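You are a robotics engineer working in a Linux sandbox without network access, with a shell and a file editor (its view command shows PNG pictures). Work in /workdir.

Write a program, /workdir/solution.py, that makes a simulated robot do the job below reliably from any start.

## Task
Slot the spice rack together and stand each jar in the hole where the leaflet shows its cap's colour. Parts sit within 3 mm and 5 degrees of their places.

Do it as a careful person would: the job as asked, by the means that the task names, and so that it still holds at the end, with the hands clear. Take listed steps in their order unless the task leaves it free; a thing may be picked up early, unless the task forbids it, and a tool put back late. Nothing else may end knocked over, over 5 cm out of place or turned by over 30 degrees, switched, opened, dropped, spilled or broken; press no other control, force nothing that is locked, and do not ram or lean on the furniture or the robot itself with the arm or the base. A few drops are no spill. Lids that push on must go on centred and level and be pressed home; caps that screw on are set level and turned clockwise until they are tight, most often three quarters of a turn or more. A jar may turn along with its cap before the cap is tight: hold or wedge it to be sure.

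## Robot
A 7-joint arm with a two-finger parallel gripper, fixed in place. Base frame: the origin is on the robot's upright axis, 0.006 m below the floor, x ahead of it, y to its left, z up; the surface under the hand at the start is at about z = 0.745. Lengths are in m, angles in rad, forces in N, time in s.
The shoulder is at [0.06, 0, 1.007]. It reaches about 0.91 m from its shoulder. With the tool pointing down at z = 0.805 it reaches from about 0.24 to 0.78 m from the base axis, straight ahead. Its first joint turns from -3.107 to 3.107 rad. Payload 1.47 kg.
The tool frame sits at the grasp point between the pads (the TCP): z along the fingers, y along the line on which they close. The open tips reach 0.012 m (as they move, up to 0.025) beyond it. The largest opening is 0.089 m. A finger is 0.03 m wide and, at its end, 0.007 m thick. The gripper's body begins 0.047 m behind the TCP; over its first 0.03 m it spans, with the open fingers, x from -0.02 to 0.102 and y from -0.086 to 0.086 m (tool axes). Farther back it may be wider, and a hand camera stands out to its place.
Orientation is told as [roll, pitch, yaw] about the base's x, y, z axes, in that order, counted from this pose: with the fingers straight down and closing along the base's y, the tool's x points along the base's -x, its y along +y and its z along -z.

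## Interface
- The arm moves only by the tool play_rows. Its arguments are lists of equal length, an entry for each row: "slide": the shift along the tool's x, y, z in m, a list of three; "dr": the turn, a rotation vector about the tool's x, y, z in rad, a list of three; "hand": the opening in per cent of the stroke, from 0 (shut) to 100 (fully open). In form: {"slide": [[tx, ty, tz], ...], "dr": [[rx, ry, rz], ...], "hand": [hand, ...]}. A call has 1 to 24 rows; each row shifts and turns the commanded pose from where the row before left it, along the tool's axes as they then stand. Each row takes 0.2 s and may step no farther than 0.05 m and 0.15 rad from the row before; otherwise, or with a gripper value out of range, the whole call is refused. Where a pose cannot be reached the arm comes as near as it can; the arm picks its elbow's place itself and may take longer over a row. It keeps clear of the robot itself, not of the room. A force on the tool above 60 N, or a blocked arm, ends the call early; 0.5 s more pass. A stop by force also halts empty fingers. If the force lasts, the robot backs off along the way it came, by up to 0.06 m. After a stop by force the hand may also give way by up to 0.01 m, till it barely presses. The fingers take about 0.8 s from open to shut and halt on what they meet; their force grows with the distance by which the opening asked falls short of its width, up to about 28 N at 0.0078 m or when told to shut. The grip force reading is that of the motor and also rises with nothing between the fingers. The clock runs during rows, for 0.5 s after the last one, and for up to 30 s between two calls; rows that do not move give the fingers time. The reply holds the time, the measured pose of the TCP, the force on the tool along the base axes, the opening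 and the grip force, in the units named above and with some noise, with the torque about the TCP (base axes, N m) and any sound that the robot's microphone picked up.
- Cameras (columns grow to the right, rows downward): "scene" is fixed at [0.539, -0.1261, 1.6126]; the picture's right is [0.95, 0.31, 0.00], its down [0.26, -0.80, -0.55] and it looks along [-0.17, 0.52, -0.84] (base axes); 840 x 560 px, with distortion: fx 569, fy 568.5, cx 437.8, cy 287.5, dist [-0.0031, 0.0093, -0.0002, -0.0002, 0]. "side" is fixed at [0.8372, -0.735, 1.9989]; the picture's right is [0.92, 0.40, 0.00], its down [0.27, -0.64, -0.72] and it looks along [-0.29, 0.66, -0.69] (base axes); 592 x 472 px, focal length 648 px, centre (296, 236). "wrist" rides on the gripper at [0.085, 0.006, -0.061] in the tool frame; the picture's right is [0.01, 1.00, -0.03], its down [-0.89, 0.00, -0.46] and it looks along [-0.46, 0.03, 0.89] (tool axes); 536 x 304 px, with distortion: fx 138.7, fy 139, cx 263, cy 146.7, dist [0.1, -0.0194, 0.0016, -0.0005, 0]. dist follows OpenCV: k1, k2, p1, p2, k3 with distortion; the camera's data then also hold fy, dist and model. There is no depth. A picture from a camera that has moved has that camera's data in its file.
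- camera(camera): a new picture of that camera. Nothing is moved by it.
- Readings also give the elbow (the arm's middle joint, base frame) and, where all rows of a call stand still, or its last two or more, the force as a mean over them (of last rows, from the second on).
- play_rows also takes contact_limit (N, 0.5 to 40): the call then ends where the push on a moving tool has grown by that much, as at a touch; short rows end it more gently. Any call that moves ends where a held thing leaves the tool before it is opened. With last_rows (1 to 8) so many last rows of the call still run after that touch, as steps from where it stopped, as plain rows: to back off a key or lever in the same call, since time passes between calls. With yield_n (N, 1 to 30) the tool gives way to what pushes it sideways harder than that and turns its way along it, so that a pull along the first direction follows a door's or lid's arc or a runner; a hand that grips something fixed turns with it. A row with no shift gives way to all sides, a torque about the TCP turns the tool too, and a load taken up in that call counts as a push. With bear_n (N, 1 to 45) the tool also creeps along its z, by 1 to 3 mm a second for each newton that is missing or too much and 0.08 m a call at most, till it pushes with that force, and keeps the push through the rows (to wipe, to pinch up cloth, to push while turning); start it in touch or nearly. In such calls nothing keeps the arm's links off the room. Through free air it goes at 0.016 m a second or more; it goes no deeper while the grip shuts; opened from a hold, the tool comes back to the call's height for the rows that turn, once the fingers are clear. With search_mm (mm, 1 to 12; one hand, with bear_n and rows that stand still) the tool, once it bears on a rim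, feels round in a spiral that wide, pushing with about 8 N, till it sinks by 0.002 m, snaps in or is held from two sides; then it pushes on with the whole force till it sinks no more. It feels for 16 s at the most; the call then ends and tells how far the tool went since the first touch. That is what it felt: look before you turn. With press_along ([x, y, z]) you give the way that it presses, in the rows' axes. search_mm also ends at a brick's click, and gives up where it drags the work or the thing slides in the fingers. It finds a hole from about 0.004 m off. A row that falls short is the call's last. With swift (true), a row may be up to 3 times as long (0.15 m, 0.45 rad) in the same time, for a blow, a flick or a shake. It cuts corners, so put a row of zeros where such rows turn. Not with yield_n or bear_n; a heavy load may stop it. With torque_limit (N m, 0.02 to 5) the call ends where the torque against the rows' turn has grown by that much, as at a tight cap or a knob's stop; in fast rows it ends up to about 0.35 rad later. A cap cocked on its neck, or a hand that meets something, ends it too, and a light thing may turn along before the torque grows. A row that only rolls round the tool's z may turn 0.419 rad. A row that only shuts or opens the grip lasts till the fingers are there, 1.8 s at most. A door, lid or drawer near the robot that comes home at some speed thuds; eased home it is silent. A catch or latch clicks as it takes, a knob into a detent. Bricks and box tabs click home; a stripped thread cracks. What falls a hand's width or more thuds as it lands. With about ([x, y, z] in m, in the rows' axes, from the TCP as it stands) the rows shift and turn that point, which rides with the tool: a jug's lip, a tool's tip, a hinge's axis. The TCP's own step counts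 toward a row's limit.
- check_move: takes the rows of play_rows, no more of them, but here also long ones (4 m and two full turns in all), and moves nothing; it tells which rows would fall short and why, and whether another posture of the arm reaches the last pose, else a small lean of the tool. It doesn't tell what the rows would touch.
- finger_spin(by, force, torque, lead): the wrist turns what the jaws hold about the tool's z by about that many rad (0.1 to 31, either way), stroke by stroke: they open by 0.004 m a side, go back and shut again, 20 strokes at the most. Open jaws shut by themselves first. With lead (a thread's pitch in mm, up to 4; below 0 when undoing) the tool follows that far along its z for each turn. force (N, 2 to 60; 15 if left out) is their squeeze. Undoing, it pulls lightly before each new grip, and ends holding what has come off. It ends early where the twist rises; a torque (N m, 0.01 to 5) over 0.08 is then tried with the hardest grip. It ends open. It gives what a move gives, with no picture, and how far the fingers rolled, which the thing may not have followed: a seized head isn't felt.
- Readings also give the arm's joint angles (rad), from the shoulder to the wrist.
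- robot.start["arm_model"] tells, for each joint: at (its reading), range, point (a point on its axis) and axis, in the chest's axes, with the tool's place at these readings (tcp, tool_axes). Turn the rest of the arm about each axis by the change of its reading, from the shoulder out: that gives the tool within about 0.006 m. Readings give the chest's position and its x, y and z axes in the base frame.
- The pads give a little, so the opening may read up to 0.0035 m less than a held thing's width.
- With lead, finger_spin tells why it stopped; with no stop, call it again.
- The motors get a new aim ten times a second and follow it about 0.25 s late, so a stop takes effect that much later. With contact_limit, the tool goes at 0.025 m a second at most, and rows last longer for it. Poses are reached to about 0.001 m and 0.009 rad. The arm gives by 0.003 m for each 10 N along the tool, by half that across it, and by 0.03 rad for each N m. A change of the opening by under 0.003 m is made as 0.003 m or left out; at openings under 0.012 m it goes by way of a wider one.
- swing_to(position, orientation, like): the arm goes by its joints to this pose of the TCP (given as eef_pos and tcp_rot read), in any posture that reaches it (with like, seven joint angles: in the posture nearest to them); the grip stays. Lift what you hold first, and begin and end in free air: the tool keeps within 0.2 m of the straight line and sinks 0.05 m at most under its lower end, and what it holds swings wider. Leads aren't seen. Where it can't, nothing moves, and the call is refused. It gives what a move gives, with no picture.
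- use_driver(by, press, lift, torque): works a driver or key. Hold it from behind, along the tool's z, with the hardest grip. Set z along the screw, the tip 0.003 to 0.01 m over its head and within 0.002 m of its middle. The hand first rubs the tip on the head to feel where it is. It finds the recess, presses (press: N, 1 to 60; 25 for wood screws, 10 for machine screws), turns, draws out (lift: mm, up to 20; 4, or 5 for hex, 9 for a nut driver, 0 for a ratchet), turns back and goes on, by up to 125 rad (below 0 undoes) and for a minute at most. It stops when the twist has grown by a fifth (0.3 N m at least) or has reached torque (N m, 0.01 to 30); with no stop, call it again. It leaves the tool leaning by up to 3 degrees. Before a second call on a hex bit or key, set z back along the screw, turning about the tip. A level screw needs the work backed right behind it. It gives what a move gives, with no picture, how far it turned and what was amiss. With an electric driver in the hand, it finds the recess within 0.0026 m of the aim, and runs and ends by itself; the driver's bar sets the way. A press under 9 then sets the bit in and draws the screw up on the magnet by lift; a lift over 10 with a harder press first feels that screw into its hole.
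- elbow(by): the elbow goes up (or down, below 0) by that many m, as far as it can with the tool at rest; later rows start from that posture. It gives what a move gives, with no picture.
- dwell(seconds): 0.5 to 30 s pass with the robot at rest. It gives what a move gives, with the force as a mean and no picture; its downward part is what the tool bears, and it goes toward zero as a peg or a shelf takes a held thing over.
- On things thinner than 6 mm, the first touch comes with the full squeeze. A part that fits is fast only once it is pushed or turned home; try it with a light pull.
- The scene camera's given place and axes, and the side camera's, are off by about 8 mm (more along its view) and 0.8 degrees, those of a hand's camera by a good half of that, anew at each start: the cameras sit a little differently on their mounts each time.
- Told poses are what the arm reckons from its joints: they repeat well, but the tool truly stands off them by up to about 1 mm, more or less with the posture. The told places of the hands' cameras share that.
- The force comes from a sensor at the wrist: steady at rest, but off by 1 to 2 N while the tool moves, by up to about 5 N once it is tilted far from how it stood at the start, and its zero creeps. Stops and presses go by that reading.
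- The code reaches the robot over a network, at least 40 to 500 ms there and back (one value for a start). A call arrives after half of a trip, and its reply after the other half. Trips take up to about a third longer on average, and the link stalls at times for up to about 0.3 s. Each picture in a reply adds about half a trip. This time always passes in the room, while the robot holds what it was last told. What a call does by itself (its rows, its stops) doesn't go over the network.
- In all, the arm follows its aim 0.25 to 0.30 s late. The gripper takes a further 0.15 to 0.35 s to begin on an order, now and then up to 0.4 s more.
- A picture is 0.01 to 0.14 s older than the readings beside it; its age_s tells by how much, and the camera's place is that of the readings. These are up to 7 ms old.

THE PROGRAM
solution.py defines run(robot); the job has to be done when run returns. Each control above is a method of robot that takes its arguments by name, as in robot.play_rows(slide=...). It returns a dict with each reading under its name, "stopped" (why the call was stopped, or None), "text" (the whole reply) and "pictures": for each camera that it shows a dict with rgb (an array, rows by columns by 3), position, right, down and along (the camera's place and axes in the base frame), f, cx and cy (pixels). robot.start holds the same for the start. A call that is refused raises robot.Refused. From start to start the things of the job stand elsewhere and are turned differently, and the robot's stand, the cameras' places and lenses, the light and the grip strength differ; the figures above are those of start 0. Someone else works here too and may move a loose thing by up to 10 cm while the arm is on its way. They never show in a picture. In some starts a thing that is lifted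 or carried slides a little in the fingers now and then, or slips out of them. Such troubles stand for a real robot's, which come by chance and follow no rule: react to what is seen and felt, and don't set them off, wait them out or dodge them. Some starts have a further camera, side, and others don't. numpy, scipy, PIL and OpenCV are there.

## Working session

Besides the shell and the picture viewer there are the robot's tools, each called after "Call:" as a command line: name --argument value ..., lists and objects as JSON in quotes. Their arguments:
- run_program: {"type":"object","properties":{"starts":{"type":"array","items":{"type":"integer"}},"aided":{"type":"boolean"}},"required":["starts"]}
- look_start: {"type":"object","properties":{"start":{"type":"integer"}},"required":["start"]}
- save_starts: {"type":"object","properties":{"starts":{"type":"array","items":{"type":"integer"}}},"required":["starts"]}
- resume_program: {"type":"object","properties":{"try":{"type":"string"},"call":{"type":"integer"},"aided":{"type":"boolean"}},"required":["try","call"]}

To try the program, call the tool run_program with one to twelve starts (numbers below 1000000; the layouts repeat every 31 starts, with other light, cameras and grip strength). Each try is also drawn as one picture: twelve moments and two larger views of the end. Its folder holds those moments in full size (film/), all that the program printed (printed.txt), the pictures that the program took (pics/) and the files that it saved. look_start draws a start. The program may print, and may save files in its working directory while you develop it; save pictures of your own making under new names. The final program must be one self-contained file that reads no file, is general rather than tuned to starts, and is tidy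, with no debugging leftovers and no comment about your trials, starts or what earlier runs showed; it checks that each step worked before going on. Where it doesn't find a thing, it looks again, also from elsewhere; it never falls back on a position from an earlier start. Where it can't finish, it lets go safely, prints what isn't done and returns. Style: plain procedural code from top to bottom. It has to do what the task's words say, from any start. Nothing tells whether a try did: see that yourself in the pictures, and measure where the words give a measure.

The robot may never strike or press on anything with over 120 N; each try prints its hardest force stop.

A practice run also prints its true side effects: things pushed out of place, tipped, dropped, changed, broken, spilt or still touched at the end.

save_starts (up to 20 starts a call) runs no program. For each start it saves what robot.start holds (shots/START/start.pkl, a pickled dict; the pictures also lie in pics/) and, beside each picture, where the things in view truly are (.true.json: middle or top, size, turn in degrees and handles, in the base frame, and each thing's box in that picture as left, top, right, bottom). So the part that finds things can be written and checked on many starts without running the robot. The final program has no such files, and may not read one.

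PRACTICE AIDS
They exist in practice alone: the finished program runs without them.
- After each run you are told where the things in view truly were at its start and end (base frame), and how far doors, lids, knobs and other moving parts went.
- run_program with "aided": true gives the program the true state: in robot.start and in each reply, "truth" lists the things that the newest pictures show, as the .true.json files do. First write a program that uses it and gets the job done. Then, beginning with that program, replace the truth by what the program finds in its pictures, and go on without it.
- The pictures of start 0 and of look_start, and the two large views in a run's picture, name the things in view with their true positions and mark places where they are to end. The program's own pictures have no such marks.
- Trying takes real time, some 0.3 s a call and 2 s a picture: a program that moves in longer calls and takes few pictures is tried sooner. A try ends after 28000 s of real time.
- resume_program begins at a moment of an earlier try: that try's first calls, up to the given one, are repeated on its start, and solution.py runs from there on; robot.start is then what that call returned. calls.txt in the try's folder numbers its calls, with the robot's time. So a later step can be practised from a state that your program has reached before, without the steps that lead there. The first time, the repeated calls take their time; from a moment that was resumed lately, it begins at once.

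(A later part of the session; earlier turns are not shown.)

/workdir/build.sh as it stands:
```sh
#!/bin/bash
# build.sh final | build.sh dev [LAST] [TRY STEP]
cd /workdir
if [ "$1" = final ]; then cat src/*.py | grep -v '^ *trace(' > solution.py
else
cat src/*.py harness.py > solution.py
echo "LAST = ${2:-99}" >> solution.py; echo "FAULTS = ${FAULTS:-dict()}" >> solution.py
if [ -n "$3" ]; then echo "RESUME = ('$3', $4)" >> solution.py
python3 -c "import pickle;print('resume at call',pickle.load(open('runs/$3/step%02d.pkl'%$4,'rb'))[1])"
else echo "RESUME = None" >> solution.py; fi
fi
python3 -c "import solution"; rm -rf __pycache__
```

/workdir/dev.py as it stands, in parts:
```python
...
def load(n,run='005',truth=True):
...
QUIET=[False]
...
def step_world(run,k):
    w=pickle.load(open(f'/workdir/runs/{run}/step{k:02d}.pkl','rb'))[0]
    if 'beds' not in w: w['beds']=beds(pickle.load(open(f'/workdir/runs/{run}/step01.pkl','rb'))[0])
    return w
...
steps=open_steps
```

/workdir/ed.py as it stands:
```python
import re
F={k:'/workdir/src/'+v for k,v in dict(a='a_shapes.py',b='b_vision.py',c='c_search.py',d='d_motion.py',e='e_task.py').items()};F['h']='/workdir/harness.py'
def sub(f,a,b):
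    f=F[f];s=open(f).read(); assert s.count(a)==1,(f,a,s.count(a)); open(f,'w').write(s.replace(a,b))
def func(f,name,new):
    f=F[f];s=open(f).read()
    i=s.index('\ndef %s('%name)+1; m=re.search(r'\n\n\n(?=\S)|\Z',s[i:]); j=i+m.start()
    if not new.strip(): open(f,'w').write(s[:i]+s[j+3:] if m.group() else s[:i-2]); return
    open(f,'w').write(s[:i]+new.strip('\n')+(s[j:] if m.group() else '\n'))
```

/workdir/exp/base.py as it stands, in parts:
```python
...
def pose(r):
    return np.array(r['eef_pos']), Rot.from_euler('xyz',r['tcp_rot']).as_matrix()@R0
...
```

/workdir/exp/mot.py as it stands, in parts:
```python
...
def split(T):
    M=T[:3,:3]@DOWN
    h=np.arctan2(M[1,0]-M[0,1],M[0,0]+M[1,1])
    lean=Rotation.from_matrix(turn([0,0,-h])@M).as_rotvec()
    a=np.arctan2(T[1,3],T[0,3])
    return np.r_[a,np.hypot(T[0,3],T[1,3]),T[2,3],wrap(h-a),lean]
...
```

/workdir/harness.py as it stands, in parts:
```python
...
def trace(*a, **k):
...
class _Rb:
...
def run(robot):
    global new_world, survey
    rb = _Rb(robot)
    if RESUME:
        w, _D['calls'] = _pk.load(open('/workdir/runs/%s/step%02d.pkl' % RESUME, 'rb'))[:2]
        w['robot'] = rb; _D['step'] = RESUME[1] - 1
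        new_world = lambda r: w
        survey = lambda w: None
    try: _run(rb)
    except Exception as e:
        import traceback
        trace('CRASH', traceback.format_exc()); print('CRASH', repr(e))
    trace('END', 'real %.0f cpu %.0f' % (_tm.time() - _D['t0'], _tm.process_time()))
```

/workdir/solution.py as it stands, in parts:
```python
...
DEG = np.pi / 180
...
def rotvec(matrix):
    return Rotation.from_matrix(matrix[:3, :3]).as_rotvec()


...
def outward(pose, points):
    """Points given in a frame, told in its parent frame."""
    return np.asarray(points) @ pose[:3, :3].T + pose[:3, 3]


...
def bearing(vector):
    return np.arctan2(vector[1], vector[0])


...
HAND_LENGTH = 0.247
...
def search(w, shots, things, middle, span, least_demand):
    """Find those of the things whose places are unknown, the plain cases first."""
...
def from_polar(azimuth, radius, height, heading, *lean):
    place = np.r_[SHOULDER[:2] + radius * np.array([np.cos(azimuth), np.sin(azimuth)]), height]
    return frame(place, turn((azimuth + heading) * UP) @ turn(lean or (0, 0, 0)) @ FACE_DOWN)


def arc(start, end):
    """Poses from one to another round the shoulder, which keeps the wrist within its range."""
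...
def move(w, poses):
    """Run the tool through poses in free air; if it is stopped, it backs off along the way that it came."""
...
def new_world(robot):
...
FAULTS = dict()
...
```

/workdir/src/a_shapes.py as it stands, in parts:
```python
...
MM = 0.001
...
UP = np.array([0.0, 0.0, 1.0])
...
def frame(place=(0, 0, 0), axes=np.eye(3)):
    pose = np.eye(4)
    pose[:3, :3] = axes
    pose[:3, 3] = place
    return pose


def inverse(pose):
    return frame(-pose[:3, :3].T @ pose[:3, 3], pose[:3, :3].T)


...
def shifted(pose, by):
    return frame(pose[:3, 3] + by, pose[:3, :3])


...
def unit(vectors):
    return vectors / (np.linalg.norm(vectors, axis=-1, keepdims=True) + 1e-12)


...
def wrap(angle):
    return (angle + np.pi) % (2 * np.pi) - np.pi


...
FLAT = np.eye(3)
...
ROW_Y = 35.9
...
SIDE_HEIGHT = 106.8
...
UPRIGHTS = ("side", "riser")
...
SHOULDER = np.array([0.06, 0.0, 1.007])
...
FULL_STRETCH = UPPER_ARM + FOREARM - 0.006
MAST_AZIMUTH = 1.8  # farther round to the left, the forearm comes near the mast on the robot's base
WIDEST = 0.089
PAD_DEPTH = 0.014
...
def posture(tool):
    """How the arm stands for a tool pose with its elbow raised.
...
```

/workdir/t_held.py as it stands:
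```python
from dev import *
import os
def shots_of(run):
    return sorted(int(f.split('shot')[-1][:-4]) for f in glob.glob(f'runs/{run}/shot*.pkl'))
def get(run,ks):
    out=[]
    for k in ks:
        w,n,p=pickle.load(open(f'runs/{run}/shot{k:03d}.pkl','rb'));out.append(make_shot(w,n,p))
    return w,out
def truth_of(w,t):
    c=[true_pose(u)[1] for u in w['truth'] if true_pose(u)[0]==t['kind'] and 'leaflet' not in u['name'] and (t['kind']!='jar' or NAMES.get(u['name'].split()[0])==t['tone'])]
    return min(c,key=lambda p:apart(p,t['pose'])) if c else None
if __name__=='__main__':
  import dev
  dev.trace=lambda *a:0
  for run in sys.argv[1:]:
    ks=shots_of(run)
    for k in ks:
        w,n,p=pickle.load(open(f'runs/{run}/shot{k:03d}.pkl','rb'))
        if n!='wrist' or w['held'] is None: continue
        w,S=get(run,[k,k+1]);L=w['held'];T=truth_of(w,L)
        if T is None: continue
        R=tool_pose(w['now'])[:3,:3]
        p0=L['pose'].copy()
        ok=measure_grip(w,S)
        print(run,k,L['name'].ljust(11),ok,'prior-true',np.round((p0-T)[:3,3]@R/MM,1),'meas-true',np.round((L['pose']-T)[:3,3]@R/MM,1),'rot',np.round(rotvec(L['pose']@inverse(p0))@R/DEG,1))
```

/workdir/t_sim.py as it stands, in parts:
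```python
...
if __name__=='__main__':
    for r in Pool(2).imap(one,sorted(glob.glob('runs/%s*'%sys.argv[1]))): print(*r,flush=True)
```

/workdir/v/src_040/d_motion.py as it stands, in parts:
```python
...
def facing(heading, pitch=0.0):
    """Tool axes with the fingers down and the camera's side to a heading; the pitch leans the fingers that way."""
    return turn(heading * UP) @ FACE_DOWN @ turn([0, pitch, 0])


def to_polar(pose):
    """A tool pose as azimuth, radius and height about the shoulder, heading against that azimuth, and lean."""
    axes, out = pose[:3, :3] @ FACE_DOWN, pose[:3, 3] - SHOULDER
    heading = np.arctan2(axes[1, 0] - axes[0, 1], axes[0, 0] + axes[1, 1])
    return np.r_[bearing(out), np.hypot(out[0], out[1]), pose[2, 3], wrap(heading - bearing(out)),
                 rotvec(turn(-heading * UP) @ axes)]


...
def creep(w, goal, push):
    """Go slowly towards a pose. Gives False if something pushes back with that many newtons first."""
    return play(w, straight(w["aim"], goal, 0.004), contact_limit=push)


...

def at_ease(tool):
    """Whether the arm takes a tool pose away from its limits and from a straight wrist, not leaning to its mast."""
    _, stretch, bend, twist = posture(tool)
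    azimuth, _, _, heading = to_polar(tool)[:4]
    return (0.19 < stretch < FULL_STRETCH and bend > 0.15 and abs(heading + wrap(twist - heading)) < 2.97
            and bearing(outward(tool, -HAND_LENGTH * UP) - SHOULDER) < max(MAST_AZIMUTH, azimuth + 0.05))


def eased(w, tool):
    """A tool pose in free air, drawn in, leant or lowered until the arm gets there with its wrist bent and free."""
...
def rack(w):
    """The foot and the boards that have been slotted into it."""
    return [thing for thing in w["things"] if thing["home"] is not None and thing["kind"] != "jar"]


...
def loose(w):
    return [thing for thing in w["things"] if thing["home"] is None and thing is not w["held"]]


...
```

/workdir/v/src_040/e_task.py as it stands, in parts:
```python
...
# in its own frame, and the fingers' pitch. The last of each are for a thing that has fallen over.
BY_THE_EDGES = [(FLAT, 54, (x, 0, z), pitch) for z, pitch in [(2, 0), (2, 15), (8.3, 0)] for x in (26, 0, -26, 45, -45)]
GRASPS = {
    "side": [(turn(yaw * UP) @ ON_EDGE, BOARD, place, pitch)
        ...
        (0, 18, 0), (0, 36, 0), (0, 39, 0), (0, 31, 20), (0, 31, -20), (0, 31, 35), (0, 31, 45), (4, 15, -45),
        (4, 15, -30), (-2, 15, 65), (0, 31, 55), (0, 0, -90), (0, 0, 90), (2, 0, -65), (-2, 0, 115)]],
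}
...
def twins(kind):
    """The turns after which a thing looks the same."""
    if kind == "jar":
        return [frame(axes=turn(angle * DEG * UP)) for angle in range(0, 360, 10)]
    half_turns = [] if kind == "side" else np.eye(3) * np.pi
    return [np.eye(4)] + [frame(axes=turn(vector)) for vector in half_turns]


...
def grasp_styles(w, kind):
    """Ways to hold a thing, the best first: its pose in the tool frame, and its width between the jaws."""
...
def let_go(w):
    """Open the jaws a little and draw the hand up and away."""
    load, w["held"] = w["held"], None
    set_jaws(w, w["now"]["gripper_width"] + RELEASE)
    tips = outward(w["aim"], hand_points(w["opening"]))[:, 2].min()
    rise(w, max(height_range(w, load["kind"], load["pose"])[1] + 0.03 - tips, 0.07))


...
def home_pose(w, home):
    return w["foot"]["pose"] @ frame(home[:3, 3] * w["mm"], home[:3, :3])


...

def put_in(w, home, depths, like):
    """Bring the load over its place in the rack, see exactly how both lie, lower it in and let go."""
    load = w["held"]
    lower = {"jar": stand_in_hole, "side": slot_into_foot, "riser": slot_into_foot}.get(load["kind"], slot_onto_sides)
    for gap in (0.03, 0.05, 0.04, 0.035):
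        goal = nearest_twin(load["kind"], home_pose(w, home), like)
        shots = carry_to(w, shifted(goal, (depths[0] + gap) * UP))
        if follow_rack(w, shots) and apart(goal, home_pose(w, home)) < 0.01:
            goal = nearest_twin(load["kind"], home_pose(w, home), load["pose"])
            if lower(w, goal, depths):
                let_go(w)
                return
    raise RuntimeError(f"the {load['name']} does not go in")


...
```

View /tmp/b.png

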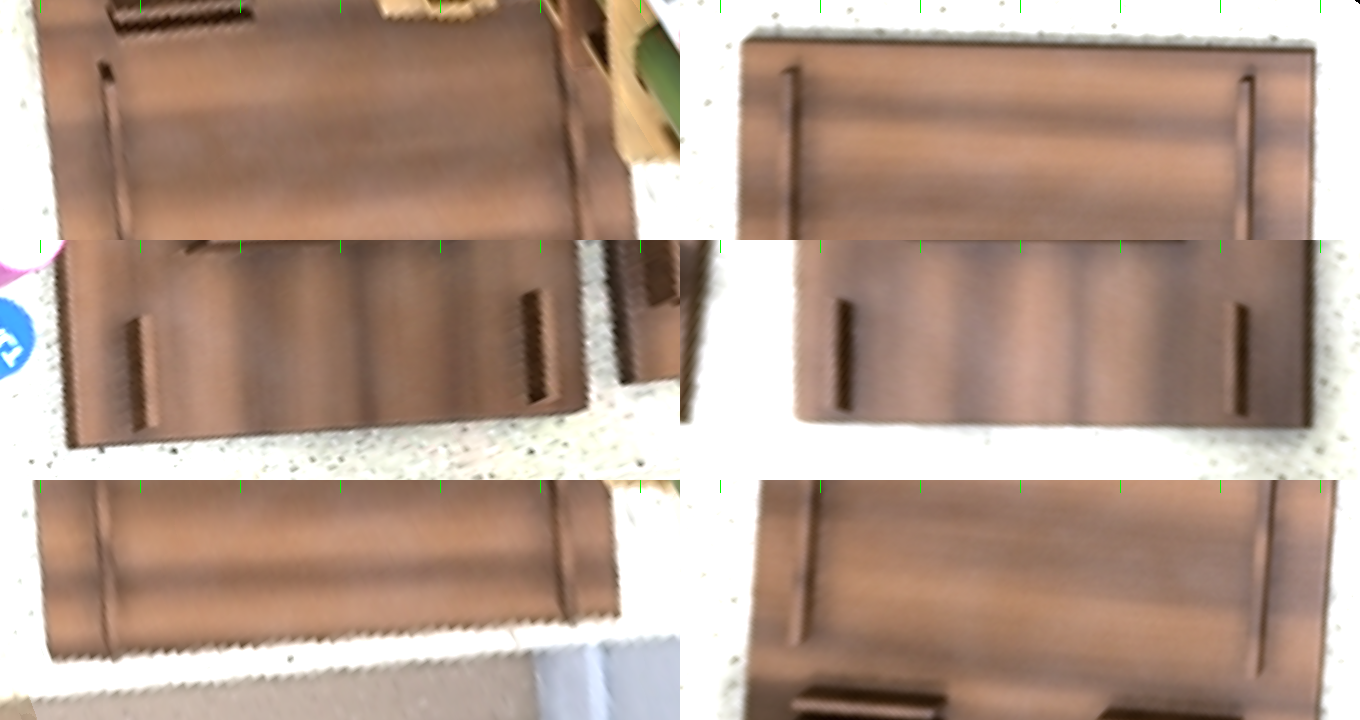

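```bash
cd /workdir && cat > /tmp/e.py <<'E'
import sys; sys.path.insert(0,'/workdir')
from ed import *
sub('e','''BY_THE_EDGES = [(FLAT, 54, (x, 0, z), pitch) for z, pitch in [(2, 0), (2, 15), (8.3, 0)] for x in (26, 0, -26, 45, -45)]
''','''BY_THE_EDGES = [(FLAT, 54, (x, 0, z), pitch) for z, pitch, places in [
    (2, 0, (26, 0, -26, 45, -45)), (5.2, 15, (26, 0, -26, -45)), (8.3, 0, (26, 0, -26, 45, -45)),
    (8, 30, (0, -26, -60)), (2, 0, (-65,)), (9.8, 45, (0, -26, -60))] for x in places]
''')
sub('e','''(4, 15, -30), (-2, 15, 65), (0, 31, 55), (0, 0, -90), (0, 0, 90), (2, 0, -65), (-2, 0, 115)]],''',
'''(4, 15, -30), (-2, 15, 65), (0, 31, 55), (-6, 31, 45), (-8, 31, 49), (0, 0, -90), (0, 0, 90), (2, 0, -65),
        (-2, 0, 115)]],''')
E
python3 /tmp/e.py
cat > t_reach.py <<'E'
"""how far out each thing of each layout could be moved radially and still be taken"""
from t_held import *
from multiprocessing import Pool
QUIET[0]=True
RUNS='039_start124 036_start94 039_start126 039_start127 038_start97 039_start129 039_start130 036_start100 038_start101 036_start102 039_start134 038_start104 039_start137 039_start138 038_start108 039_start140 039_start141 039_start142 038_start112 038_start113 039_start145'.split()+['041_start%d'%i for i in range(22,31)]
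def one(run):
    w=step_world(run,1);out={}
    def margin(kind,pose):
        way=unit((pose[:3,3]-SHOULDER)*[1,1,0]);best=-99
        for g,_ in grasp_styles(w,kind):
            for tool in pose@twins(kind)@inverse(g):
                if tool[2,2]>-0.3 or abs(tool[2,1])>0.2: continue
                for dr in range(max(best+1,-3),25):
                    at=shifted(tool,dr*0.01*way)
                    if posture(at)[1]>FULL_STRETCH: break
                    if at_ease(at) and at_ease(shifted(at,0.06*UP)): best=dr
        return best
    for t in loose(w):
        if t['kind']=='jar' and to_polar(t['pose'])[1]<0.75: continue
        k=t['kind'];out[k]=min(out.get(k,99),margin(k,t['pose']))
    for name,home,_ in steps(w)[:6]:
        k='to '+name;out[k]=min(out.get(k,99),margin(name,home_pose(w,home)))
    rs=[to_polar(t['pose'])[:2] for t in w['things']]
    return run,out,np.round(np.min(rs,0),2),np.round(np.max(rs,0),2)
if __name__=='__main__':
    for r in Pool(2).imap(one,RUNS): print(*r,flush=True)
E
time python3 t_reach.py | tr -d "'{},"
```

```text
039_start124 side: 24 riser: 24 holder: 24 shelf: 24 to side: 24 to riser: 16 to shelf: 14 to holder: 14 [0.12 0.3 ] [1.52 0.67]
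036_start94 side: 20 riser: 24 holder: 15 shelf: 24 to side: 18 to riser: 16 to shelf: 14 to holder: 14 [0.34 0.33] [1.58 0.72]
039_start126 side: 24 riser: 24 holder: 21 shelf: 13 to side: 21 to riser: 24 to shelf: 22 to holder: 22 [-0.27  0.34] [0.97 0.71]
039_start127 side: 16 riser: 22 holder: 14 shelf: 22 jar: 13 to side: 12 to riser: 8 to shelf: 5 to holder: 5 [0.35 0.35] [1.46 0.76]
038_start97 side: 24 riser: 24 holder: 24 shelf: 24 to side: 24 to riser: 24 to shelf: 22 to holder: 22 [-0.82  0.28] [0.8  0.63]
039_start129 side: 24 riser: 24 holder: 23 shelf: 14 to side: 24 to riser: 24 to shelf: 24 to holder: 24 [-0.45  0.23] [0.98 0.67]
039_start130 side: 20 riser: 24 holder: 24 shelf: 17 jar: 14 to side: 15 to riser: 12 to shelf: 10 to holder: 10 [0.43 0.36] [1.52 0.75]
036_start100 side: 24 riser: 24 holder: 11 shelf: 24 to side: 24 to riser: 19 to shelf: 16 to holder: 16 [0.39 0.26] [1.75 0.73]
038_start101 side: 23 riser: 24 holder: 21 shelf: 24 to side: 19 to riser: 18 to shelf: 15 to holder: 15 [0.23 0.33] [1.49 0.67]
036_start102 side: 19 riser: 24 holder: 3 shelf: 24 to side: 15 to riser: 16 to shelf: 14 to holder: 14 [0.59 0.29] [1.73 0.75]
039_start134 side: 24 riser: 24 holder: 24 shelf: 24 jar: 8 to side: 22 to riser: 15 to shelf: 13 to holder: 12 [0.12 0.35] [1.48 0.81]
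038_start104 side: 24 riser: 24 holder: 24 shelf: 24 jar: 9 to side: 24 to riser: 19 to shelf: 17 to holder: 16 [0.12 0.31] [1.56 0.79]
039_start137 side: 24 riser: 24 holder: 24 shelf: 24 jar: 4 to side: 21 to riser: 11 to shelf: 8 to holder: 8 [0.18 0.35] [1.4  0.85]
039_start138 side: 24 riser: 24 holder: 17 shelf: 24 to side: 24 to riser: 20 to shelf: 18 to holder: 17 [0.29 0.3 ] [1.62 0.66]
038_start108 side: 24 riser: 24 holder: 24 shelf: 24 to side: 24 to riser: 24 to shelf: 23 to holder: 23 [-0.64  0.27] [0.98 0.7 ]
039_start140 side: 24 riser: 24 holder: 24 shelf: 24 to side: 23 to riser: 18 to shelf: 16 to holder: 15 [0.02 0.35] [1.39 0.65]
039_start141 side: 24 riser: 24 holder: 24 shelf: 24 to side: 24 to riser: 23 to shelf: 21 to holder: 20 [-0.63  0.28] [0.86 0.71]
039_start142 side: 24 riser: 24 holder: 21 shelf: 24 jar: 9 to side: 24 to riser: 17 to shelf: 15 to holder: 14 [0.11 0.35] [1.31 0.79]
038_start112 side: 20 riser: 24 holder: 6 shelf: 14 to side: 18 to riser: 21 to shelf: 20 to holder: 19 [-0.21  0.26] [0.94 0.73]
038_start113 side: 17 riser: 23 holder: 22 shelf: 13 jar: 8 to side: 17 to riser: 10 to shelf: 8 to holder: 8 [0.37 0.41] [1.41 0.8 ]
039_start145 side: 24 riser: 24 holder: 23 shelf: 24 jar: 3 to side: 21 to riser: 11 to shelf: 9 to holder: 8 [0.09 0.37] [1.26 0.86]
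041_start22 side: 24 riser: 24 holder: 14 shelf: 24 to side: 23 to riser: 16 to shelf: 14 to holder: 13 [0.31 0.33] [1.59 0.7 ]
041_start23 side: 24 riser: 24 holder: 24 shelf: 24 to side: 24 to riser: 23 to shelf: 20 to holder: 20 [-0.6   0.25] [0.93 0.71]
041_start24 side: 24 riser: 24 holder: 24 shelf: 24 to side: 24 to riser: 19 to shelf: 16 to holder: 16 [-0.   0.3] [1.41 0.68]
041_start25 side: 24 riser: 24 holder: 24 shelf: 15 to side: 21 to riser: 23 to shelf: 21 to holder: 21 [-0.15  0.23] [1.05 0.69]
041_start26 side: 24 riser: 24 holder: 24 shelf: 24 to side: 24 to riser: 20 to shelf: 17 to holder: 17 [0.04 0.31] [1.47 0.72]
041_start27 side: 14 riser: 21 holder: 15 shelf: 22 jar: 1 to side: 13 to riser: 5 to shelf: 2 to holder: 2 [0.27 0.48] [1.32 0.88]
041_start28 side: 14 riser: 24 holder: 1 shelf: 24 to side: 21 to riser: 11 to shelf: 8 to holder: 8 [0.58 0.3 ] [1.71 0.74]
041_start29 side: 20 riser: 24 holder: 24 shelf: 20 jar: 7 to side: 22 to riser: 17 to shelf: 15 to holder: 14 [0.22 0.32] [1.44 0.82]
041_start30 side: 15 riser: 19 holder: 23 shelf: 19 jar: 7 to side: 14 to riser: 3 to shelf: 1 to holder: 0 [0.41 0.45] [1.51 0.82]
real	0m9.723s
user	0m17.856s
sys	0m0.227s
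```

```bash
cd /workdir && cat > /tmp/q3.py <<'E'
import sys; sys.path.insert(0,'/workdir')
from t_held import *
import collections
L=collections.defaultdict(dict);moved=[]
for d in sorted(glob.glob('runs/0[234]*')):
    run=d[5:]
    try: n=int(run.split('start')[1].split('_')[0])
    except: continue
    ks=shots_of(run)
    if len(ks)<10: continue
    try:
        a=pickle.load(open(f'{d}/shot{ks[1]:03d}.pkl','rb'))[0]['truth'];b=pickle.load(open(f'{d}/shot{ks[-1]:03d}.pkl','rb'))[0]['truth']
    except Exception as e: continue
    if not a or not b: continue
    fa=[t for t in a if 'foot' in t['name']];fb=[t for t in b if 'foot' in t['name']]
    if fa: L[n%31][n]=tuple(np.round(fa[0]['centre'],3).tolist())+(round(fa[0]['yaw']),)
    if fa and fb and np.linalg.norm(np.subtract(fa[0]['centre'],fb[0]['centre']))>0.012: moved.append((run,np.subtract(fb[0]['centre'],fa[0]['centre'])))
for k in sorted(L): print(k,L[k])
print(moved)
E
python3 /tmp/q3.py
```

```text
0 {31: (0.363, 0.431, 0.754, -33), 124: (0.363, 0.431, 0.754, -33)}
1 {94: (0.333, 0.508, 0.744, -48)}
2 {64: (0.533, 0.229, 0.74, -91), 126: (0.533, 0.229, 0.74, -91)}
3 {65: (0.444, 0.514, 0.745, -52), 127: (0.444, 0.514, 0.745, -52)}
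4 {35: (0.51, 0.034, 0.742, -81), 97: (0.51, 0.034, 0.742, -81)}
5 {36: (0.514, 0.203, 0.749, -98), 129: (0.514, 0.203, 0.749, -98)}
6 {37: (0.371, 0.527, 0.752, -49), 68: (0.371, 0.527, 0.752, -49), 99: (0.371, 0.527, 0.752, -49), 130: (0.371, 0.527, 0.752, -49)}
7 {38: (0.262, 0.476, 0.752, -33), 69: (0.262, 0.476, 0.752, -33), 100: (0.262, 0.476, 0.752, -33)}
8 {39: (0.392, 0.448, 0.745, -56), 101: (0.392, 0.448, 0.745, -56)}
9 {40: (0.28, 0.551, 0.752, -46), 102: (0.28, 0.551, 0.752, -46)}
10 {41: (0.414, 0.425, 0.758, -50), 103: (0.414, 0.425, 0.758, -50), 134: (0.414, 0.425, 0.758, -50)}
11 {42: (0.348, 0.422, 0.744, -43), 104: (0.348, 0.422, 0.744, -43)}
13 {44: (0.455, 0.429, 0.758, -47), 137: (0.455, 0.429, 0.758, -47)}
14 {45: (0.32, 0.459, 0.748, -46), 138: (0.32, 0.459, 0.748, -46)}
15 {46: (0.497, 0.167, 0.749, -86), 108: (0.497, 0.167, 0.749, -86)}
16 {16: (0.439, 0.383, 0.756, -59), 140: (0.439, 0.383, 0.756, -59)}
17 {17: (0.528, 0.127, 0.747, -89), 141: (0.528, 0.127, 0.747, -89)}
18 {18: (0.436, 0.373, 0.747, -52), 142: (0.436, 0.372, 0.747, -52)}
19 {19: (0.557, 0.243, 0.742, -91), 112: (0.557, 0.243, 0.742, -91)}
20 {20: (0.433, 0.479, 0.751, -50), 113: (0.433, 0.479, 0.751, -50)}
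21 {21: (0.502, 0.388, 0.74, -55), 145: (0.502, 0.388, 0.74, -55)}
22 {22: (0.339, 0.47, 0.754, -42)}
23 {23: (0.527, 0.122, 0.751, -87)}
24 {24: (0.441, 0.364, 0.75, -34)}
25 {25: (0.517, 0.255, 0.75, -86)}
26 {26: (0.37, 0.388, 0.741, -42)}
27 {27: (0.488, 0.502, 0.749, -50)}
28 {28: (0.257, 0.556, 0.756, -25)}
29 {29: (0.406, 0.43, 0.747, -54)}
30 {30: (0.391, 0.573, 0.752, -34)}
[('025_start39', array([-0.011,  0.009,  0.   ])), ('028_start39', array([0.008, 0.013, 0.   ])), ('030_start39', array([0.015, 0.   , 0.   ]))]
```

```bash
cd /workdir && ls runs/030_start39/film runs/040_start28/film; python3 -c "
import json,glob
f=sorted(glob.glob('shots/*/pics/*scene*.true.json'))[0]
d=json.load(open(f));print(json.dumps(d[:3] if isinstance(d,list) else d)[:1800])"
```

```text
runs/030_start39/film:
00_0s.png
01_32s.png
02_74s.png
03_137s.png
04_174s.png
05_196s.png
06_251s.png
07_284s.png
08_419s.png
09_573s.png
10_616s.png
11_675s.png

runs/040_start28/film:
00_0s.png
01_124s.png
02_194s.png
03_292s.png
04_430s.png
05_488s.png
06_503s.png
07_557s.png
08_695s.png
09_809s.png
10_889s.png
11_965s.png
{"time_s": 0.0, "things": [{"name": "spice rack foot", "centre": [0.363, 0.431, 0.754], "size": [0.249, 0.129, 0.017], "yaw": -33.0, "tilt": 0, "foot_top_z": [0.745, 0.762], "box": [364, 212, 506, 341]}, {"name": "stepped side", "centre": [0.149, 0.483, 0.802], "size": [0.006, 0.111, 0.099], "yaw": 140.0, "tilt": 0, "foot_top_z": [0.753, 0.852], "box": [302, 194, 361, 237]}, {"name": "jar holder", "centre": [0.227, 0.288, 0.763], "size": [0.249, 0.05, 0.006], "yaw": -58.0, "tilt": 0, "foot_top_z": [0.76, 0.766], "box": [308, 255, 359, 385]}, {"name": "stepped side", "centre": [0.238, 0.589, 0.802], "size": [0.006, 0.111, 0.099], "yaw": 140.0, "tilt": 0, "foot_top_z": [0.753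, 0.852], "box": [370, 164, 421, 208]}, {"name": "jar holder", "centre": [0.151, 0.575, 0.763], "size": [0.249, 0.05, 0.006], "yaw": -137.0, "tilt": 0, "foot_top_z": [0.76, 0.766], "box": [290, 159, 412, 218]}, {"name": "riser board", "centre": [0.277, 0.354, 0.781], "size": [0.203, 0.006, 0.057], "yaw": 140.0, "tilt": 0, "foot_top_z": [0.753, 0.81], "box": [342, 237, 404, 338]}, {"name": "step shelf", "centre": [0.09, 0.619, 0.763], "size": [0.249, 0.05, 0.006], "yaw": -133.0, "tilt": 0, "foot_top_z": [0.76, 0.766], "box": [272, 137, 394, 197]}, {"name": "pepper jar", "centre": [0.512, 0.482, 0.785], "size": [0.035, 0.035, 0.079], "yaw": 39.0, "tilt": 0, "foot_top_z": [0.745, 0.824], "box": [510, 239, 534, 280]}, {"name": "chilli jar", "centre": [0.467, 0.048, 0.785], "size": [0.035, 0.035, 0.079], "yaw": -75.0, "tilt": 0, "foot_top_z": [0.745, 0.824], "box": [408, 474, 434, 513]}, {"name": "cumin jar", "centre": [0.447, 0.135, 0.793], "size": [0.035, 0.035, 0.079], "yaw": 73.0, "tilt": 0, "foot_top_z": [0.753, 0.832], "box": [414, 408, 439, 449]}, {"name": "turmeric jar", "centre": [0.431, 0.24, 0.7
```

```bash
cd /workdir && python3 -c "
from PIL import Image
a=Image.open('runs/030_start39/film.png').crop((0,600,640,1000)).resize((1600,1000),Image.LANCZOS);a.save('/tmp/b.png')"
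```

```text
(no output)
```

View /tmp/b.png

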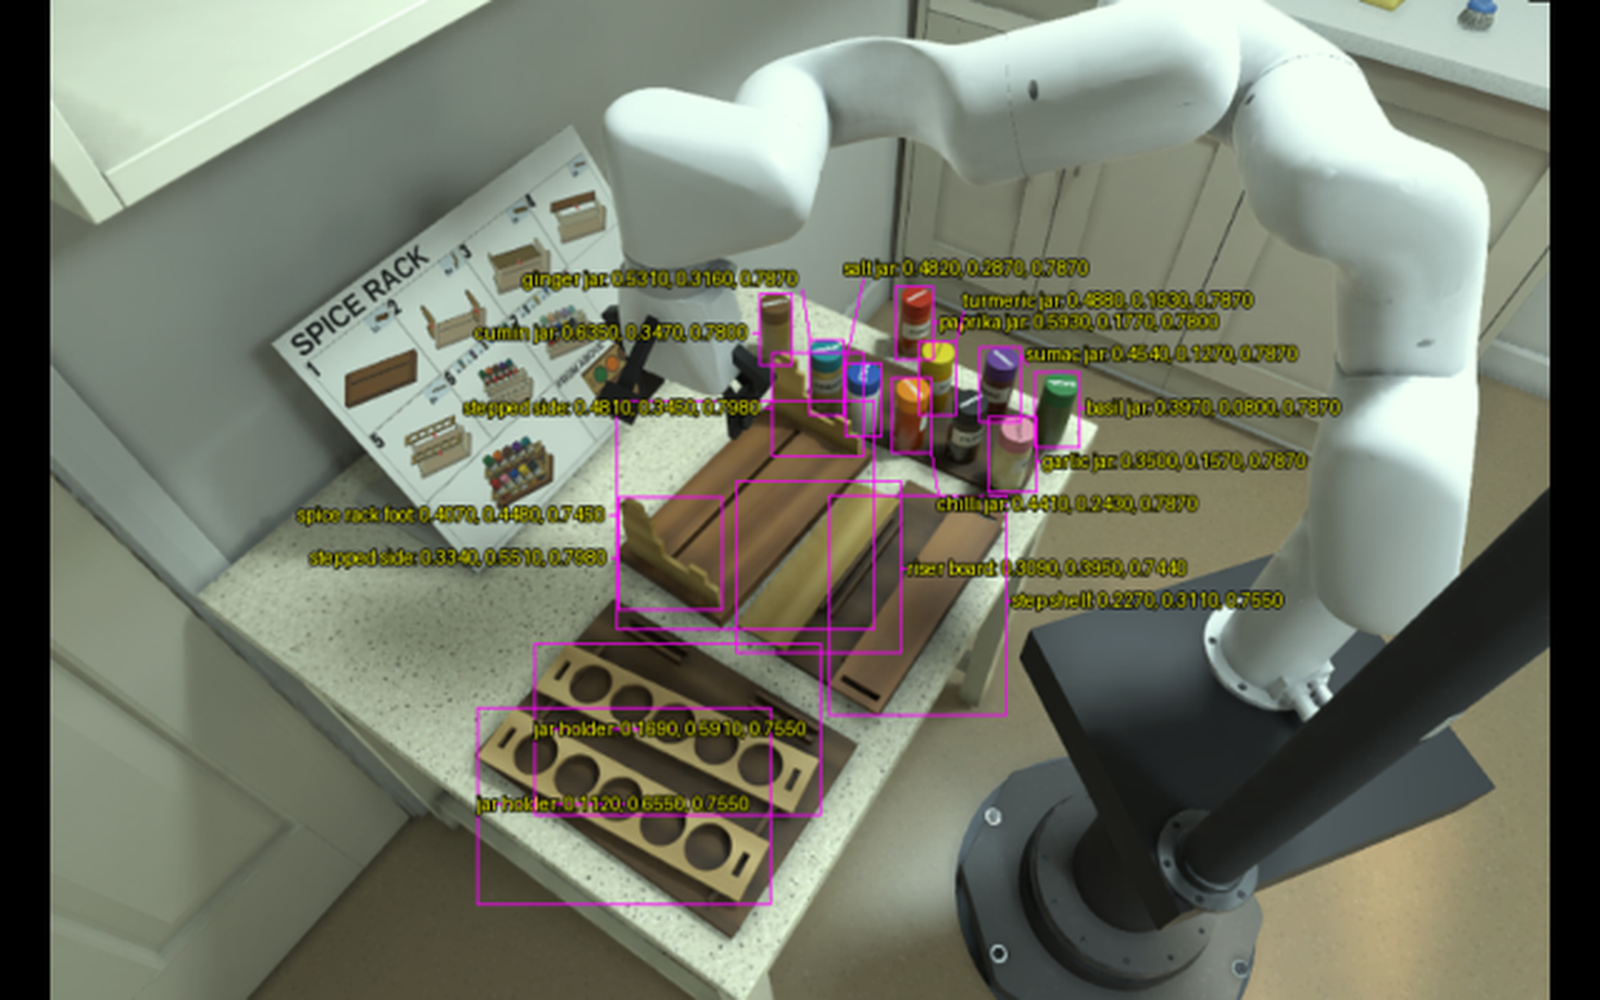

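```bash
cd /workdir && cat src/*.py | grep -v '^ *trace(' > solution.py && cat >> solution.py <<'E'

def run(robot):
    import re
    w = new_world(robot)
    stand = from_polar(1.4, 0.45, 1.08, 0)
    move(w, arc(w['aim'], stand))
    for radius, height, heading, pitch in [(0.74,0.78,-1.0,15),(0.76,0.78,-1.0,30),(0.76,0.78,-1.0,45),(0.76,0.92,-1.0,30),(0.68,0.92,-1.0,30),(0.6,0.92,-1.0,30),(0.5,0.92,-1.0,30),(0.5,0.8,-1.5,60),(0.6,0.8,-1.5,60),(0.6,0.8,-1.5,85),(0.7,0.8,0,0),(0.5,0.8,0,0),(0.35,1.05,0,0)]:
        P=[from_polar(az,radius,height,heading,0,-pitch*DEG,0) for az in np.arange(1.2,2.35,0.05)]
        steps=[inverse(a)@b for a,b in zip([w['aim']]+P,P)]
        r=robot.check_move(slide=[s[:3,3].tolist() for s in steps],dr=[rotvec(s).tolist() for s in steps],hand=[100]*len(P))
        m=re.search(r'[Rr]ows? (\d+)',r['text'])
        k=int(m.group(1))-1 if m else -1
        print((radius,height,heading,pitch),'stretch %.2f'%posture(P[k])[1],'az %.2f wrist az %.2f'%(to_polar(P[k])[0],bearing(outward(P[k],-HAND_LENGTH*UP)-SHOULDER)),r['text'][:170].replace('\n',' '))
E
```

```text
(no output)
```

Call:
run_program --starts '[28]' --aided true

```text
start 28: the program ran to its end; ended at 6 s after 14 calls; force stops 0; side effects: none; picture: runs/042_start28/film.png
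truly, at the start (base frame, m): spice rack foot middle [0.257, 0.556, 0.756], turned -25.0 degrees; stepped side middle [0.014, 0.598, 0.804], turned 141.0 degrees; jar holder middle [-0.047, 0.734, 0.765], turned 44.0 degrees; stepped side middle [0.102, 0.706, 0.804], turned 141.0 degrees; jar holder middle [0.015, 0.689, 0.765], turned -131.0 degrees; riser board middle [0.143, 0.455, 0.783], turned 135.0 degrees; step shelf middle [0.098, 0.414, 0.765], turned -49.0 degrees; turmeric jar middle [0.39, 0.323, 0.794], turned 67.0 degrees; chilli jar middle [0.257, 0.221, 0.787], turned -5.0 degrees; cumin jar middle [0.36, 0.363, 0.794], turned 84.0 degrees; salt jar middle [0.261, 0.306, 0.794], turned -81.0 degrees; ginger jar middle [0.407, 0.401, 0.794], turned -36.0 degrees; paprika jar middle [0.552, 0.523, 0.787], turned -179.0 degrees; basil jar middle [0.375, 0.206, 0.787], turned -133.0 degrees; sumac jar middle [0.466, 0.441, 0.794], turned 56.0 degrees; garlic jar middle [0.331, 0.292, 0.794], turned -173.0 degrees
truly, at the end (base frame, m): spice rack foot middle [0.257, 0.556, 0.756], turned -25.0 degrees; stepped side middle [0.014, 0.598, 0.804], turned 141.0 degrees; jar holder middle [-0.047, 0.734, 0.765], turned 44.0 degrees; stepped side middle [0.102, 0.706, 0.804], turned 141.0 degrees; jar holder middle [0.015, 0.689, 0.765], turned -131.0 degrees; riser board middle [0.143, 0.455, 0.783], turned 135.0 degrees; step shelf middle [0.098, 0.414, 0.765], turned -49.0 degrees; turmeric jar middle [0.39, 0.323, 0.794], turned 67.0 degrees; chilli jar middle [0.257, 0.221, 0.787], turned -5.0 degrees; cumin jar middle [0.36, 0.363, 0.794], turned 84.0 degrees; salt jar middle [0.261, 0.306, 0.794], turned -81.0 degrees; ginger jar middle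 [0.407, 0.401, 0.794], turned -36.0 degrees; paprika jar middle [0.552, 0.523, 0.787], turned -179.0 degrees; basil jar middle [0.375, 0.206, 0.787], turned -133.0 degrees; sumac jar middle [0.466, 0.441, 0.794], turned 56.0 degrees; garlic jar middle [0.331, 0.292, 0.794], turned -173.0 degrees
(0.74, 0.78, -1.0, 15) stretch 0.63 az 2.15 wrist az 2.23 would fall short: row 20 (row 20: the arm would meet the robot's body; short by 0.025 m and 0.035 rad; no clear posture reaches the last pose from here; it does with the 
(0.76, 0.78, -1.0, 30) stretch 0.63 az 2.30 wrist az 2.45 would fall short: row 23 (row 23: the arm would meet the robot's body; short by 0.009 m and 0.017 rad; another posture of the arm reaches the last pose)
(0.76, 0.78, -1.0, 45) stretch 0.62 az 2.30 wrist az 2.52 every row is in reach
(0.76, 0.92, -1.0, 30) stretch 0.64 az 2.20 wrist az 2.35 would fall short: row 21, 23 (row 21: the arm would meet the robot's body; short by 0.028 m and 0.035 rad; no clear posture reaches the last pose from here; it does with 
(0.68, 0.92, -1.0, 30) stretch 0.56 az 2.30 wrist az 2.47 every row is in reach
(0.6, 0.92, -1.0, 30) stretch 0.49 az 2.30 wrist az 2.49 every row is in reach
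(0.5, 0.92, -1.0, 30) stretch 0.40 az 2.30 wrist az 2.54 every row is in reach
(0.5, 0.8, -1.5, 60) stretch 0.48 az 2.30 wrist az 2.71 every row is in reach
(0.6, 0.8, -1.5, 60) stretch 0.56 az 2.30 wrist az 2.65 every row is in reach
(0.6, 0.8, -1.5, 85) stretch 0.60 az 2.15 wrist az 2.55 would fall short: row 20, 22, 23 (row 20: the arm would meet the robot's body; short by 0.01 m and 0.017 rad; another posture of the arm reaches the last pose)
(0.7, 0.8, 0, 0) stretch 0.63 az 2.30 wrist az 2.30 every row is in reach
(0.5, 0.8, 0, 0) stretch 0.43 az 2.30 wrist az 2.30 every row is in reach
(0.35, 1.05, 0, 0) stretch 0.40 az 2.15 wrist az 2.15 would fall short: row 20, 21, 22, 23 (row 20: the arm would meet the robot's body; short by 0.009 m and 0.017 rad; another posture of the arm reaches the last pose)
```

```bash
cd /workdir && cat > /tmp/e.py <<'E'
import sys; sys.path.insert(0,'/workdir')
from ed import *
sub('a','''MAST_AZIMUTH = 1.8  # farther round to the left, the forearm comes near the mast on the robot's base
''','''MAST_AZIMUTH = 2.15  # that far round to the left, the arm meets the mast on the robot's base
''')
func('d','at_ease','''
def at_ease(tool):
    """Whether the arm takes a tool pose away from its limits and from a straight wrist, not leaning to its mast."""
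    _, stretch, bend, twist = posture(tool)
    azimuth, _, _, heading = to_polar(tool)[:4]
    leftmost = MAST_AZIMUTH - (0.15 if stretch > 0.55 else 0.35)  # a bent arm's elbow may stand farther aside
    return (0.19 < stretch < FULL_STRETCH and bend > 0.15 and abs(heading + wrap(twist - heading)) < 2.97
            and bearing(outward(tool, -HAND_LENGTH * UP) - SHOULDER) < max(leftmost, azimuth + 0.05))
''')
sub('e','''def put_in(w, home, depths, like):
''','''def draw_rack_near(w):
    """By the board that is held in its slot, draw the foot nearer if the back row would be out of reach."""
    place = home_pose(w, frame([0, ROW_Y, SIDE_HEIGHT]))[:3, 3] + 0.07 * UP
    excess = posture(frame(place, facing(0)))[1] - FULL_STRETCH
    if excess > 0:
        start = w["aim"]
        creep(w, shifted(start, (excess + 0.008) * unit((SHOULDER - place) * [1, 1, 0]) + MM * UP), 8)
        trace("drawn near", excess, (w["aim"] - start)[:3, 3], w["now"]["ft_force"])
        for part in rack(w):
            part["pose"] = shifted(part["pose"], (w["aim"] - start)[:3, 3] * [1, 1, 0])


def put_in(w, home, depths, like):
''')
sub('e','''            if lower(w, goal, depths):
                let_go(w)
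''','''            if lower(w, goal, depths):
                if load["kind"] in UPRIGHTS:
                    draw_rack_near(w)
                let_go(w)
''')
E
python3 /tmp/e.py
cat > /tmp/q4.py <<'E'
import sys; sys.path.insert(0,'/workdir')
from t_reach import *
for run in RUNS:
    w=step_world(run,1)
    place = home_pose(w, frame([0, ROW_Y, SIDE_HEIGHT]))[:3, 3] + 0.07 * UP
    e=posture(frame(place, facing(0)))[1] - FULL_STRETCH
    if e>-0.06: print(run,round(e,4))
E
python3 /tmp/q4.py;  python3 t_reach.py | tr -d "'{}," | grep -E ": -?[0-9] "
```

```text
039_start127 -0.0169
039_start130 -0.0519
038_start113 -0.0528
041_start27 -0.0056
041_start30 -0.0007
039_start127 side: 16 riser: 22 holder: 14 shelf: 22 jar: 13 to side: 12 to riser: 8 to shelf: 5 to holder: 5 [0.35 0.35] [1.46 0.76]
039_start134 side: 24 riser: 24 holder: 24 shelf: 24 jar: 8 to side: 22 to riser: 15 to shelf: 13 to holder: 12 [0.12 0.35] [1.48 0.81]
038_start104 side: 24 riser: 24 holder: 24 shelf: 24 jar: 9 to side: 24 to riser: 19 to shelf: 17 to holder: 16 [0.12 0.31] [1.56 0.79]
039_start137 side: 24 riser: 24 holder: 24 shelf: 24 jar: 4 to side: 21 to riser: 11 to shelf: 8 to holder: 8 [0.18 0.35] [1.4  0.85]
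039_start142 side: 24 riser: 24 holder: 21 shelf: 24 jar: 9 to side: 24 to riser: 17 to shelf: 15 to holder: 14 [0.11 0.35] [1.31 0.79]
038_start112 side: 20 riser: 24 holder: 6 shelf: 14 to side: 18 to riser: 21 to shelf: 20 to holder: 19 [-0.21  0.26] [0.94 0.73]
038_start113 side: 17 riser: 23 holder: 22 shelf: 13 jar: 8 to side: 17 to riser: 10 to shelf: 8 to holder: 8 [0.37 0.41] [1.41 0.8 ]
039_start145 side: 24 riser: 24 holder: 23 shelf: 24 jar: 3 to side: 21 to riser: 11 to shelf: 9 to holder: 8 [0.09 0.37] [1.26 0.86]
041_start27 side: 14 riser: 21 holder: 15 shelf: 22 jar: 1 to side: 13 to riser: 5 to shelf: 2 to holder: 2 [0.27 0.48] [1.32 0.88]
041_start28 side: 14 riser: 24 holder: 8 shelf: 24 to side: 21 to riser: 11 to shelf: 8 to holder: 8 [0.58 0.3 ] [1.71 0.74]
041_start29 side: 20 riser: 24 holder: 24 shelf: 20 jar: 7 to side: 22 to riser: 17 to shelf: 15 to holder: 14 [0.22 0.32] [1.44 0.82]
041_start30 side: 15 riser: 19 holder: 23 shelf: 19 jar: 7 to side: 14 to riser: 3 to shelf: 1 to holder: 0 [0.41 0.45] [1.51 0.82]
```

```bash
cd /workdir && cat > /tmp/q4.py <<'E'
import sys; sys.path.insert(0,'/workdir')
from t_reach import *
for run in RUNS:
    w=step_world(run,1);s=''
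    for t in w['things'][:7]:
        az,r=to_polar(t['pose'])[:2]
        a=wrap(2*(bearing(t['pose'][:,0])-az))/2/DEG
        if r>0.6: s+=' %s %.2f/%.0f'%(t['name'],r,a)
    print(run[4:],int(run.split('start')[1])%31,s)
E
python3 /tmp/q4.py
```

```text
start124 0  side 0.61/-23 shelf 0.62/-41
start94 1  side 0.65/-35 holder 0.69/-45 shelf 0.63/-36
start126 2  side 0.63/-41 holder 0.62/-50 shelf 0.69/-55
start127 3  foot 0.64/75 side 0.70/-27 holder 0.72/-44 shelf 0.66/-36
start97 4 
start129 5  side 0.62/-41 holder 0.61/-47 shelf 0.67/-55
start130 6  foot 0.61/72 side 0.65/-30 holder 0.63/-38 shelf 0.68/-44
start100 7  holder 0.63/-51
start101 8  side 0.62/-31 holder 0.60/-34 holder 0.66/-41
start102 9  side 0.67/-42 holder 0.73/-44 holder 0.66/-42
start134 10  shelf 0.61/-43
start104 11 
start137 13  side 0.63/-19 shelf 0.63/-29
start138 14  side 0.62/-27 holder 0.64/-49
start108 15 
start140 16 
start141 17  shelf 0.61/-46
start142 18  side 0.60/-33 holder 0.63/-48
start112 19  side 0.67/-42 holder 0.73/-61 shelf 0.66/-57
start113 20  foot 0.61/78 side 0.68/-29 holder 0.66/-37 shelf 0.71/-50
start145 21  holder 0.62/-42
start22 22  side 0.60/-36 holder 0.65/-55
start23 23 
start24 24 
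start25 25  side 0.61/-42 holder 0.62/-45 shelf 0.69/-50
start26 26  holder 0.61/-38
start27 27  foot 0.66/80 side 0.72/-19 holder 0.71/-38 shelf 0.67/-29
start28 28  side 0.71/-36 holder 0.74/-54 holder 0.69/-45
start29 29  side 0.67/-21 holder 0.62/-30 shelf 0.66/-41
start30 30  foot 0.66/86 side 0.72/-17 holder 0.67/-27 shelf 0.70/-28
```

```bash
cd /workdir && cat > /tmp/e.py <<'E'
import sys; sys.path.insert(0,'/workdir')
from ed import *
func('e','draw_rack_near','''
def draw_rack_near(w):
    """By the board that is held in its slot, draw the foot nearer if the back row is at the end of the reach."""
    start, place = w["aim"], home_pose(w, frame([0, ROW_Y, SIDE_HEIGHT]))[:3, 3] + 0.07 * UP
    spare = FULL_STRETCH - posture(frame(place, facing(0)))[1]
    if spare < 0.004:
        creep(w, shifted(start, (0.012 - spare) * unit((SHOULDER - place) * [1, 1, 0]) + MM * UP), 8)
        trace("drawn near", spare, (w["aim"] - start)[:3, 3], w["now"]["ft_force"])
        for part in rack(w):
            part["pose"] = shifted(part["pose"], (w["aim"] - start)[:3, 3] * [1, 1, 0])
''')
sub('h','''    rb = _Rb(robot)
''','''    rb = _Rb(robot)
    if 'pitch' in FAULTS: BY_THE_EDGES[:] = [g for g in BY_THE_EDGES if g[3] in FAULTS['pitch']]
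''')
E
python3 /tmp/e.py; sed -i "s/sorted(glob.glob('runs\/%s\*'%sys.argv\[1\]))/(['runs\/'+r for r in __import__('t_reach').RUNS] if sys.argv[1]=='all' else sorted(glob.glob('runs\/%s*'%sys.argv[1])))/" t_sim.py; timeout 570 python3 t_sim.py '041_start2[78]'; ./build.sh dev
```

```text
041_start27 2 0 0 0 0(6/1) 0 3 3 5 0 0 0 2 2 2 11 head 134 bend 0.33 27s []
041_start28 0 0 0 0 6(4/0) 0 0 0 0 0 0 3 2 2 2 1 head 0 bend 0.35 30s []
```

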